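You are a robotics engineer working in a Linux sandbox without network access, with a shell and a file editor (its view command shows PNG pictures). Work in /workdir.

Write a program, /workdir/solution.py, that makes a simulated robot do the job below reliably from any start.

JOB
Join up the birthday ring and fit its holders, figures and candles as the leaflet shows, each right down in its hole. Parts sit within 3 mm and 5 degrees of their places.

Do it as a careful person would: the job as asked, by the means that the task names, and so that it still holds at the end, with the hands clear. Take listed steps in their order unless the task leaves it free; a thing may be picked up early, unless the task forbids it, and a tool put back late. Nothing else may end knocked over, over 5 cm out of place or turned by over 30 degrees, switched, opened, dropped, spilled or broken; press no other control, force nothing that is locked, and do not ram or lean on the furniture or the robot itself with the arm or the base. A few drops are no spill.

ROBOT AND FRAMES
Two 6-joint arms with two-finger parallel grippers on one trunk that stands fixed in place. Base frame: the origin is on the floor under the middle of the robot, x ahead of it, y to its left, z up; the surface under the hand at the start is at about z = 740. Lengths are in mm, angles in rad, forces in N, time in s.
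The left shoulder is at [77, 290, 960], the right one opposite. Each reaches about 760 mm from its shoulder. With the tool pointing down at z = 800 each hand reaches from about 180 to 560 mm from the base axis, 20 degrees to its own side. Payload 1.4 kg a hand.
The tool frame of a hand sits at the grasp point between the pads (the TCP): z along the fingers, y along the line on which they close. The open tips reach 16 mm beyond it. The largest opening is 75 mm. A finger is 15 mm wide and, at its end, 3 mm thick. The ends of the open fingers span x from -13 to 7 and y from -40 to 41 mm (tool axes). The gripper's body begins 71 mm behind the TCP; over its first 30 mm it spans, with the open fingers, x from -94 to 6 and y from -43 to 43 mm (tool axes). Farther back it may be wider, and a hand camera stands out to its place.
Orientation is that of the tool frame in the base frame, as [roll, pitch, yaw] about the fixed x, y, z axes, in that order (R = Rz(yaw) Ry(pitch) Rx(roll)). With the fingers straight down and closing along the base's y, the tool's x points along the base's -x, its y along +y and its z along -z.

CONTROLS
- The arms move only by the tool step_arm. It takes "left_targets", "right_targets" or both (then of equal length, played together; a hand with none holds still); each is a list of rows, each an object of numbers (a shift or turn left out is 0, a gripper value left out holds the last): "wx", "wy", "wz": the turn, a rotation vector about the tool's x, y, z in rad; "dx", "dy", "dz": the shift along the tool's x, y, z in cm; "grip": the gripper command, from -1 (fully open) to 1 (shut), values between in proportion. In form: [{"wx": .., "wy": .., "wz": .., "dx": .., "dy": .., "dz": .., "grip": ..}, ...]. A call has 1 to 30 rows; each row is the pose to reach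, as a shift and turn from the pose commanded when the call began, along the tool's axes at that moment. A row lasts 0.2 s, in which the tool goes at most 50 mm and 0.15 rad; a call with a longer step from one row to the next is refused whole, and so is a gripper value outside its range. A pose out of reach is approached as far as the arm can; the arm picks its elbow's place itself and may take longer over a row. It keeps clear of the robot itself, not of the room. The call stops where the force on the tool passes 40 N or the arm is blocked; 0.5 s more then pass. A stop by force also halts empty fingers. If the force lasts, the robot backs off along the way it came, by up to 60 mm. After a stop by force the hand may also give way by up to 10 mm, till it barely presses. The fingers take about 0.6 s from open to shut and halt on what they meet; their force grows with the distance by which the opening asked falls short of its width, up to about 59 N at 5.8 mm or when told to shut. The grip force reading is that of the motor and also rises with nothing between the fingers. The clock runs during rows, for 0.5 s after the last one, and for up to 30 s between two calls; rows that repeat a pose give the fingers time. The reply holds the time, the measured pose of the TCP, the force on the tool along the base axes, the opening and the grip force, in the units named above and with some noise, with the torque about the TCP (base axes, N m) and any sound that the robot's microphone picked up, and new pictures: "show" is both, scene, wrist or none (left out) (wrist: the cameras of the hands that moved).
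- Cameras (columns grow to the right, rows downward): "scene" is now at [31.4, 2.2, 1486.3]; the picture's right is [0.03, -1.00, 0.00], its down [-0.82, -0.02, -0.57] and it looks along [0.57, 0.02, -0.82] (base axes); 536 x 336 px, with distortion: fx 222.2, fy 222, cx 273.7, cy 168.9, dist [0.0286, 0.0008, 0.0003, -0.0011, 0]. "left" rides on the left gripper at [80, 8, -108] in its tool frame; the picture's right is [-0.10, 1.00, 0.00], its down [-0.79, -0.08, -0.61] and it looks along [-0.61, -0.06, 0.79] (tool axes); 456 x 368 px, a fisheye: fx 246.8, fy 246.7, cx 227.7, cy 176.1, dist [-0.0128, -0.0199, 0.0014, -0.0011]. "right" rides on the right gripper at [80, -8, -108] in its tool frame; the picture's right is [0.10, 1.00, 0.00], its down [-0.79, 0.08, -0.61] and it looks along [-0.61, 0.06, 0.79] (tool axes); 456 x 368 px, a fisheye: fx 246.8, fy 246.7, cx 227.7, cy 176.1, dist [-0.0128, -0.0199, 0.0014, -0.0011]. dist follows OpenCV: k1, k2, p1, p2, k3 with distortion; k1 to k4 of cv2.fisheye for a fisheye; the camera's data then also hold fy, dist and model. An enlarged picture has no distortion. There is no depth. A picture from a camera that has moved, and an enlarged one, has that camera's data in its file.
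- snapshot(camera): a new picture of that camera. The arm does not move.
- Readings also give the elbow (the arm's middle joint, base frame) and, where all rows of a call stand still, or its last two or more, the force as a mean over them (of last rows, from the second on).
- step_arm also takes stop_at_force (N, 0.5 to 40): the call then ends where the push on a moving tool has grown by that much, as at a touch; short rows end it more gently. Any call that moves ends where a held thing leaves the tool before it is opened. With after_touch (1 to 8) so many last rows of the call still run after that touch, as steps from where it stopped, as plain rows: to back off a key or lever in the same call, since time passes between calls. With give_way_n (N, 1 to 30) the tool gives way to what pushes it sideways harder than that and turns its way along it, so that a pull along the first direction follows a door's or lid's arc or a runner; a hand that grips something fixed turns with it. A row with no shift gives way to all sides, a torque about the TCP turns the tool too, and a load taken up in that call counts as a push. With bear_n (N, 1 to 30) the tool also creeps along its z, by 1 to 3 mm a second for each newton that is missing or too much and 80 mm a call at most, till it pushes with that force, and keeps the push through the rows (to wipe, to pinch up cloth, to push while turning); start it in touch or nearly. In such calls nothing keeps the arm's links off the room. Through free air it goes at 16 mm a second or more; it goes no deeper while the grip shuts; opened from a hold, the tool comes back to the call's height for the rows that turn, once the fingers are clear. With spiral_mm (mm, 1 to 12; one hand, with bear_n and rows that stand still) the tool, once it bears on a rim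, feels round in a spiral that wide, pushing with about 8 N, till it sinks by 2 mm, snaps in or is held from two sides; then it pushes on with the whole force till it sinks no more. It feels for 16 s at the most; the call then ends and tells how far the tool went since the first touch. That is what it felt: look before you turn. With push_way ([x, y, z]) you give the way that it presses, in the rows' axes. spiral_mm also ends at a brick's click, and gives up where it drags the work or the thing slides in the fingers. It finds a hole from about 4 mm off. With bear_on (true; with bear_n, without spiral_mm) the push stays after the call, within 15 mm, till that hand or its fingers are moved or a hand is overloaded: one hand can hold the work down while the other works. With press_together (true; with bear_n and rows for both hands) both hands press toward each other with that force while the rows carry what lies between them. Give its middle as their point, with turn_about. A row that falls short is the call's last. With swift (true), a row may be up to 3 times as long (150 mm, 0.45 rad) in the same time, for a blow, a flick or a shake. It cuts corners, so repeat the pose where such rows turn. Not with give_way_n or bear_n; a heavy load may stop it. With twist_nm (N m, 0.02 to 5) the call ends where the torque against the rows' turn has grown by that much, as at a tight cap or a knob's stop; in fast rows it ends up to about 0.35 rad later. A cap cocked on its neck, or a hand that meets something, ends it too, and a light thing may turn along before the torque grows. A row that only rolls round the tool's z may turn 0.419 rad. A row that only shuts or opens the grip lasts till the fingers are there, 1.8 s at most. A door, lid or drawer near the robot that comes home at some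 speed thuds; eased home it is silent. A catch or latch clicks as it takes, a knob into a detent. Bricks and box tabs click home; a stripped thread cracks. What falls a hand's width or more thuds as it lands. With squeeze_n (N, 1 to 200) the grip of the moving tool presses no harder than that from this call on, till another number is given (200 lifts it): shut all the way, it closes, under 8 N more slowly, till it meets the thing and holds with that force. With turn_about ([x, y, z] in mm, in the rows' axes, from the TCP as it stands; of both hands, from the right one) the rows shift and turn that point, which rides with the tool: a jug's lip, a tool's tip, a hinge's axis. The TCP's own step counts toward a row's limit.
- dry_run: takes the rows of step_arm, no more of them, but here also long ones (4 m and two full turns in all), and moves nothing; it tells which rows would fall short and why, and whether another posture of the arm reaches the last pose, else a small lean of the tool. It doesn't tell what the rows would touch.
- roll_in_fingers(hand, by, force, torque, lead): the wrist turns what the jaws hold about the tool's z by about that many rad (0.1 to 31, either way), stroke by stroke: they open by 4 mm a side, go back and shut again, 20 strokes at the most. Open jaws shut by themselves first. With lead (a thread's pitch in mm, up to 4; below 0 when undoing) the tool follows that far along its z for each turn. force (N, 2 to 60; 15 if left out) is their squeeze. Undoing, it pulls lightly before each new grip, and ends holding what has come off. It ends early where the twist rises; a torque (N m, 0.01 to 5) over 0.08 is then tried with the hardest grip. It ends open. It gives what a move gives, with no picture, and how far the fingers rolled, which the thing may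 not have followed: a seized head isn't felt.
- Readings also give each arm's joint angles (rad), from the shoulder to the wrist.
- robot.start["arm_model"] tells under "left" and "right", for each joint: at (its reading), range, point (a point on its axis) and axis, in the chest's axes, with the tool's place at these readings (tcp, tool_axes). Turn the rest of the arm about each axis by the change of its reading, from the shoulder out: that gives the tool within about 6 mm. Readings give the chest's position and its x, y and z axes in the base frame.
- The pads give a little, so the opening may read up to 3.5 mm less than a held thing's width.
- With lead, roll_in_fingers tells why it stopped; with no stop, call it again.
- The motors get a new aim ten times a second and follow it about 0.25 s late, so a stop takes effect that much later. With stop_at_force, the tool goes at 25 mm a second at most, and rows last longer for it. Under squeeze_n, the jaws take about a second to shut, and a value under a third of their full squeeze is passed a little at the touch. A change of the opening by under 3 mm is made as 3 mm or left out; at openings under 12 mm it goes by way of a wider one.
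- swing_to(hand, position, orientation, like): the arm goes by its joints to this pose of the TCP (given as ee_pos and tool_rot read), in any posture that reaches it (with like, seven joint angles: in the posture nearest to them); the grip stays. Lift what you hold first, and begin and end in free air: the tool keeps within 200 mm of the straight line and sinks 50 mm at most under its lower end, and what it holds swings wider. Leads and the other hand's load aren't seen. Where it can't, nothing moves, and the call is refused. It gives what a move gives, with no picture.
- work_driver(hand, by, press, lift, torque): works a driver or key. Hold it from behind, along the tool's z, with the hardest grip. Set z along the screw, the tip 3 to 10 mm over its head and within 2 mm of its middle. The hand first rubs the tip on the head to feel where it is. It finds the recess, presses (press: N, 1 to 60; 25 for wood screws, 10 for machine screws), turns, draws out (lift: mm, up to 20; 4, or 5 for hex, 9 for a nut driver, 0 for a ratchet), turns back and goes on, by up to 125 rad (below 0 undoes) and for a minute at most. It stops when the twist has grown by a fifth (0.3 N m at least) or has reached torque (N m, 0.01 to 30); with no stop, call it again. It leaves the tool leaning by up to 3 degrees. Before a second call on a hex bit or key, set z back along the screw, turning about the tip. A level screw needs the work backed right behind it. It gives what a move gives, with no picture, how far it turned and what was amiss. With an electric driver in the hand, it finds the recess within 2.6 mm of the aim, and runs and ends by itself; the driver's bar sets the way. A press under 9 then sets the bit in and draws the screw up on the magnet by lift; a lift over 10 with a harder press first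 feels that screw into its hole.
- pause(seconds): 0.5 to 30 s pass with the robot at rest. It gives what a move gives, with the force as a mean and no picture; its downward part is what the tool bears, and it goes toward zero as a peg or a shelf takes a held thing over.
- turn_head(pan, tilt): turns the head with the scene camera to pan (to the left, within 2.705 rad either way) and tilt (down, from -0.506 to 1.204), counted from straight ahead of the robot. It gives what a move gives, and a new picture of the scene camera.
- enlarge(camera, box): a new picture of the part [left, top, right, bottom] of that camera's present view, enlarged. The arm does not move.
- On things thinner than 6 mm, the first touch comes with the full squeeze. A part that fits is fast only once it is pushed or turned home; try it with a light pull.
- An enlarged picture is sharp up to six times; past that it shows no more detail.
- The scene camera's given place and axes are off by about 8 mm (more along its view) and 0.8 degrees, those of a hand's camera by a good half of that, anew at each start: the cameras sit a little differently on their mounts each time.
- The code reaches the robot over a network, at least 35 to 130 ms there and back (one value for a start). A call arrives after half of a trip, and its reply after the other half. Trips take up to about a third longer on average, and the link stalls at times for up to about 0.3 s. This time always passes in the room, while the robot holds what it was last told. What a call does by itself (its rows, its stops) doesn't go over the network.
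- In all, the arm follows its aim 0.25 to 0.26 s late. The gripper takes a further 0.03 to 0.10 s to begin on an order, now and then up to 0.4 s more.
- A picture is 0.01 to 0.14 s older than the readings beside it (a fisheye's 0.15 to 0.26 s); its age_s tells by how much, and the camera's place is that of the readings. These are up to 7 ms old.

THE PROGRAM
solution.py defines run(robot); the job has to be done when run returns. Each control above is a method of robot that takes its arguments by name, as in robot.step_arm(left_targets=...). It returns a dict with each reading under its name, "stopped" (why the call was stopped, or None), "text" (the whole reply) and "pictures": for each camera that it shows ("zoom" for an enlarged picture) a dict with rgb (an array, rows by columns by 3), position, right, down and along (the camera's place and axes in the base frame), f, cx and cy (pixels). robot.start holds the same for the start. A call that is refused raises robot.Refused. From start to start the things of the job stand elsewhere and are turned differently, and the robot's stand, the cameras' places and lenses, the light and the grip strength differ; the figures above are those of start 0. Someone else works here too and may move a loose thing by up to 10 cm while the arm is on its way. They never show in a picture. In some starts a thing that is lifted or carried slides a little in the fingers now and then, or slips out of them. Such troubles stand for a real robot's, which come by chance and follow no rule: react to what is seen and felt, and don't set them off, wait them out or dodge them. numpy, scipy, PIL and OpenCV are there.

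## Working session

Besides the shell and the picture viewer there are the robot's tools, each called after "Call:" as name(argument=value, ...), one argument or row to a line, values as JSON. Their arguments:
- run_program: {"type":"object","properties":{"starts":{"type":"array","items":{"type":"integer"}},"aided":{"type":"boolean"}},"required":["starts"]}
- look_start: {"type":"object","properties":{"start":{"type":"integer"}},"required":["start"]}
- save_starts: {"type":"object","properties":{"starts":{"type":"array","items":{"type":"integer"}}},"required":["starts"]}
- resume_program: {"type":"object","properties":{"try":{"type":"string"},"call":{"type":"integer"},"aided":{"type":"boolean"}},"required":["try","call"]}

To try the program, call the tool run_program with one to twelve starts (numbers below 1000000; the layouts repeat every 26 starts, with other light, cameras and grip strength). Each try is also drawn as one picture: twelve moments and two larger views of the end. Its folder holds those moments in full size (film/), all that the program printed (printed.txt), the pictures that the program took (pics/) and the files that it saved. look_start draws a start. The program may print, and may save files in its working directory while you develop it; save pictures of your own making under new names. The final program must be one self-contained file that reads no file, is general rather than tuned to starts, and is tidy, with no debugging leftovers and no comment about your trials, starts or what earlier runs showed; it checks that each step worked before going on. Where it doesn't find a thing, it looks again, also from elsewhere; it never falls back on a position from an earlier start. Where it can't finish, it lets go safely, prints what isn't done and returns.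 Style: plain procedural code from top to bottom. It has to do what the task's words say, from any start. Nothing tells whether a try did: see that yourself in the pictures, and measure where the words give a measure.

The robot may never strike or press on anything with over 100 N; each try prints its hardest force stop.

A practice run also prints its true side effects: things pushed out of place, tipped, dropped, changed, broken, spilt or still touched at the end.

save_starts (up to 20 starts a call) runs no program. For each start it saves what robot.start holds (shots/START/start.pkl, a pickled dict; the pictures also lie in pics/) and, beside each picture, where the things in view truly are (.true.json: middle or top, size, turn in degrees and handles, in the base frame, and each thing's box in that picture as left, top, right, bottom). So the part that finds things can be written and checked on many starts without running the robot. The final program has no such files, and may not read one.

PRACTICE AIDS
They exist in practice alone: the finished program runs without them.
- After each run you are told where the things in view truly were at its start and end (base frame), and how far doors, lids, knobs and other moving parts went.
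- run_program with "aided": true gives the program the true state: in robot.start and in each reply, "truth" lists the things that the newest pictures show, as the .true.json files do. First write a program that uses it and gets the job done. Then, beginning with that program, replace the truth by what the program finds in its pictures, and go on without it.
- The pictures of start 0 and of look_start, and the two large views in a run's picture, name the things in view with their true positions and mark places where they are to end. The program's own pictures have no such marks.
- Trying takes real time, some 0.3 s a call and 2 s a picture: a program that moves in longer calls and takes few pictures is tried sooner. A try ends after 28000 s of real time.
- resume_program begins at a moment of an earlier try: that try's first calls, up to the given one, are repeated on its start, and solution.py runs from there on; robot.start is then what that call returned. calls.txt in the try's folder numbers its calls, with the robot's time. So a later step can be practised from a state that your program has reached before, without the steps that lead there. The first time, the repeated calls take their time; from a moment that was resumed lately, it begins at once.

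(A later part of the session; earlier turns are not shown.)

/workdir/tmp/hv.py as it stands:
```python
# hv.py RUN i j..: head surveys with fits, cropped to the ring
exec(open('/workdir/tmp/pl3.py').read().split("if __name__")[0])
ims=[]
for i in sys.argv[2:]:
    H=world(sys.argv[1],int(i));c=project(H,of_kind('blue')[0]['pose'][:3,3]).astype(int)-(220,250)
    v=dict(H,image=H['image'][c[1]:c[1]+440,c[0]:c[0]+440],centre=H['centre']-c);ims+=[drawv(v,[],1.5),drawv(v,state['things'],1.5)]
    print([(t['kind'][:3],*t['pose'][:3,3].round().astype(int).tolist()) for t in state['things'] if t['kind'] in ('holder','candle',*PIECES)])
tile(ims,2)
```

```bash
cd /workdir; sort -n tmp/o0.txt tmp/o1.txt; grep -n "!!" runs/020_start27/trace.txt; for n in $(grep -n '!! Try' runs/020_start27/trace.txt | cut -d: -f1); do sed -n "$((n-5)),$((n+1))p" runs/020_start27/trace.txt | sed 's/  */ /g; s/\[ /[/g' | cut -c1-130; echo; done
```

```text
0 20 toa:98 fir: firL:100 pea:98/45 can:95/42 hol:99/96/94/43 
1 20 toa:99 fir:83 pea:97/52 can:90/40 hol:97/94/72/44 
2 20 toa:103/36 fir:86 pea:98/48 can:85/81 hol:94/92/92/37 [('candle', array([535., -27., 807.]), 0)]
3 20 toa:104 fir:83 pea:97/39 can:99/40 hol:91/91/43/38 holL:80/53 
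4 20 toa:105 fir:86 pea:96 can:95 hol:95/94/93 
5 20 toa:104 fir:88 pea:96/51 can:96/43 hol:95/93/92/43 
6 20 toa:101 fir:86 pea:96/40 can:90 hol:85/43/39/39 holL:81/60/40 [('holder', array([ 284., -155.,  751.]), 69)]
7 20 toa:103 fir:88 pea:98/46 can:96/42 hol:94/93/93/36 
8 20 toa:104 fir:80 pea:96/45 can:94/41 hol:95/94/87/38 
9 20 toa:104 fir:87 pea:98/46 can:94 hol:95/92/91 
10 20 toa:99 fir:88 pea:96/44 can:74/47 hol:93/91/90/35 
11 20 toa:104 fir:91 pea:98/45 can:70/42 hol:95/93/88/38 [('candle', array([536., -38., 792.]), 0)]
112: 183.5 !! Trying again: the orange piece is not where it was
607: 916.1 !! Trying again: the holder is not where it was
612: 924.4 !! Trying again: the holder is not where it was
804:1242.8 !! The ring is complete.
 171.5 picked 47.7
 171.5 PLACE #89 pink [349. 128. 748.] tilt 5 [real 687 cpu 36]
 183.5 travel to [303. 50. 805.] err [-0.9 0.2 -1.4]
 183.5 #93 see blue f=441 found 0.93 d [0. -0.1 -0.6 2. 0.4 -0.4] sd [0.1 0.1 0.2 0.3 0.3 0.3]
 183.5 #94 see orange f=628 found 0.41 d [0. 0.2 0.2 -1.5 -1.2 0.4] sd [0.2 0.2 0.1 0.1 0.2 0.3]
 183.5 !! Trying again: the orange piece is not where it was
 186.0 PLACE #95 pink [349. 128. 748.] tilt 4 [real 728 cpu 37]

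 908.2 picked 11.1
 908.2 PLACE #523 candle [420. 70. 766.] tilt 25 [real 3339 cpu 99]
 916.1 travel to [421. 71. 859.] err [0. -0.6 -1.9]
 916.1 #526 see blue f=494 found 0.82 d [-0.1 0.1 0.1 1.9 -2.3 -2.4] sd [0.1 0.2 0.1 0.1 0.1 0.3]
 916.1 #527 see holder f=538 found 0.14 d [-0.9 0.8 0. 3.3 3.8 0.2] sd [0.6 0.7 1. 0.3 0.3 0.3]
 916.1 !! Trying again: the holder is not where it was
 919.0 PLACE #528 candle [421. 70. 766.] tilt 25 [real 3375 cpu 101]

 916.1 !! Trying again: the holder is not where it was
 919.0 PLACE #528 candle [421. 70. 766.] tilt 25 [real 3375 cpu 101]
 924.4 travel to [422. 70. 859.] err [0.8 1. 3.3]
 924.4 #531 see blue f=375 found 0.92 d [-0.1 0.1 0. 1.1 -1.2 -1.6] sd [0.1 0.2 0.1 0.1 0.1 0.3]
 924.4 #532 see holder f=522 found 0.16 d [-0.3 -1. -0. -6.6 -2.3 -0.4] sd [0.6 0.6 1. 0.3 0.3 0.3]
 924.4 !! Trying again: the holder is not where it was
 926.7 PLACE #533 candle [321. -33. 748.] tilt 25 [real 3399 cpu 101]
```

```bash
cd /workdir; cat tmp/vw.py; python3 tmp/vw.py 020_start27 3 1 93 94 526 527 531 532
```

```text
# vw.py RUN ncols scale n1 n2 ... : hand views (by call number) with fits drawn
exec(open('/workdir/dev/mod.py').read())
def views(run): 
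    V=pickle.load(open(f'/workdir/runs/{run}/trace.pkl','rb'))[1]
    for v in V: v['image']=cv2.imdecode(v['jpg'],1).astype(np.float32)
    return V
if __name__=='__main__':
    V=views(sys.argv[1]);ims=[];want=[]
    for a in sys.argv[4:]: want+=list(range(int(a.split('-')[0]),int(a.split('-')[-1])+1))
    for v in V:
        if v['n'] not in want: continue
        if v['tag']=='head': im=drawv(v,v['things'])
        else:
            im=np.ascontiguousarray(np.clip(v['image'],0,255).astype(np.uint8)[...,::-1])
            for f in v['fits']:
                w=dict(v,pose=f['cam'],gripper=f['gripper']);P=outline(w,f['kind'],f['pose'],f['others'],5)[0]
                for u in project(w,apply(f['pose'],P)): cv2.circle(im,tuple((u*16).astype(int)),10,(0,255,0) if f['found']>.55 else (0,0,255),-1,cv2.LINE_AA,4)
        cv2.putText(im,f"#{v['n']} "+' '.join('%s %.2f'%(f['kind'][:3],f['found']) for f in v.get('fits',[])[:4]),(3,14),0,.45,(255,255,255),1);ims.append(im)
    tile(ims,int(sys.argv[2]),sc=float(sys.argv[3]))
```

View /workdir/tmp/a.png

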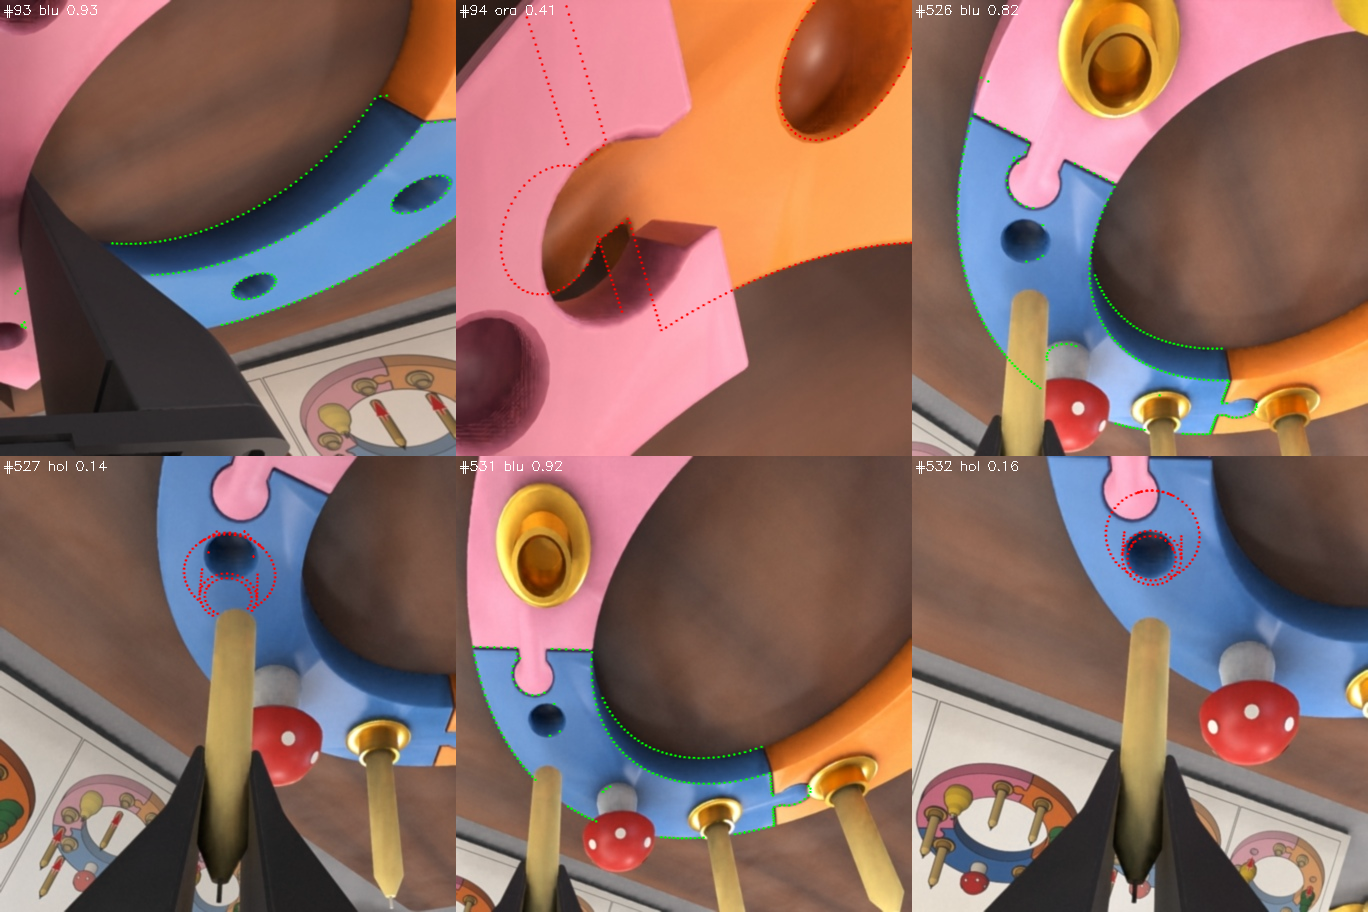

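```bash
cd /workdir; grep "SURVEY\|PICK\|PLACE\|!!\|placed\|SEEK\|SOUND\|STOP" runs/020_start27/trace.txt | sed 's/\[real.*//; s/  */ /g; s/\[ /[/g; s/can([^)]*) //g' | cut -c1-260 | sed -n '1,32p;58,66p'; python3 tmp/hv.py 020_start27 1 2
```

```text
 10.3 SURVEY 20 missing ['orange', 'pink', 'holder', 'toadstool', 'fir', 'pear', 'candle'] ora(486,390,748/0) pin(245,433,748/0) toa(431,-147,748/0) fir(411,-246,747/0) pea(399,-62,748/0) hol(314,-253,748/0) hol(255,-138,748/0) hol(255,-63,748/0) hol(253,-193,
 65.5 PICK #28 orange left [486. 390. 748.] tilt 15 cost 2.3 
 92.4 PLACE #40 orange [348. 128. 748.] tilt 15 
 152.2 placed; done: True off [1.12 0. ] lean 0.0
 152.2 PICK #82 pink left [245. 433. 748.] tilt 5 cost 2.3 
 171.5 PLACE #89 pink [349. 128. 748.] tilt 5 
 183.5 !! Trying again: the orange piece is not where it was
 186.0 PLACE #95 pink [349. 128. 748.] tilt 4 
 268.8 placed; done: True off [1. 0.] lean 0.0
 279.1 SURVEY 20 missing ['holder', 'toadstool', 'fir', 'pear', 'candle'] toa(431,-147,748/0) fir(411,-245,748/0) pea(399,-62,748/0) hol(314,-253,748/0) hol(255,-138,748/0) hol(255,-63,748/0) hol(254,-193,748/0) hol(337,-80,748/0) hol(311,-132,748/0) 
 279.1 PICK #186 holder left [255. -63. 748.] tilt 5 cost 0.7 
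 308.9 PLACE #195 holder [421. 185. 756.] tilt 5 
 334.4 placed; done: True off [0. 0.] lean 0.0
 334.4 PICK #213 holder left [337. -80. 748.] tilt 9 cost 0.7 
 355.2 PLACE #222 holder [368. 218. 756.] tilt 9 
 380.2 placed; done: True off [0. 0.] lean 0.0
 380.2 PICK #240 holder left [255. -138. 748.] tilt 9 cost 0.7 
 397.4 PLACE #247 holder [420. 70. 756.] tilt 9 
 422.6 placed; done: True off [0. 0.] lean 0.0
 422.6 PICK #265 holder left [311. -132. 748.] tilt 15 cost 0.9 
 440.2 PLACE #272 holder [266. 161. 756.] tilt 15 
 464.8 placed; done: True off [0. 0.] lean 0.0
 464.8 PICK #290 holder left [254. -193. 748.] tilt 20 cost 1.0 
 485.1 PLACE #299 holder [366. 40. 756.] tilt 20 
 509.5 placed; done: True off [0. 0.] lean 0.0
 540.1 PICK #329 holder right [313. -252. 748.] tilt 5 cost 1.2 
 555.7 SEEK right holder [313. -252. 760.] True (array([409., 56., 766.]), 0)
 555.7 NOT PICKED 75.0
 555.7 PICK #337 holder right [409. 56. 766.] tilt 20 cost 1.0 
 571.2 NOT PICKED 27.2
 571.2 PICK #341 holder right [422. 69. 766.] tilt 25 cost 2.0 
 587.0 PLACE #348 holder [270. 102. 756.] tilt 25 
 997.2 PLACE #574 holder [420. 69. 756.] tilt 15 
1022.0 placed; done: True off [0. 0.] lean 0.0
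1022.0 PICK #592 candle left [321. -36. 748.] tilt 9 cost 0.0 
1041.9 PLACE #600 candle [419. 68. 766.] tilt 9 
1071.3 placed; done: True off [0. 0.] lean 1.2
1080.5 PICK #624 candle right [474. -197. 748.] tilt 20 cost 1.4 
1099.2 PLACE #631 candle [267. 161. 766.] tilt 20 
1132.3 placed; done: True off [0. 0.] lean 0.5
1132.3 PICK #652 candle right [474. -237. 748.] tilt 15 cost 0.1 
[('blu', 351, 128, 748), ('ora', 351, 129, 748), ('pin', 352, 129, 748), ('can', 474, -157, 748), ('can', 474, -197, 748), ('can', 474, -77, 748), ('can', 474, -37, 748), ('can', 474, -237, 748), ('can', 474, -117, 748), ('hol', 314, -253, 748), ('hol', 255, -138, 748), ('hol', 255, -63, 748), ('hol', 254, -193, 748), ('hol', 337, -80, 748), ('hol', 311, -132, 748)]
[('blu', 352, 127, 748), ('ora', 351, 128, 748), ('pin', 351, 128, 748), ('can', 321, -36, 748), ('can', 474, -197, 748), ('can', 369, 217, 765), ('can', 422, 185, 766), ('can', 474, -237, 748), ('can', 474, -117, 748), ('hol', 421, 184, 756), ('hol', 366, 39, 756), ('hol', 368, 217, 756), ('hol', 267, 160, 756), ('hol', 267, 98, 756), ('hol', 285, -159, 748)]
```

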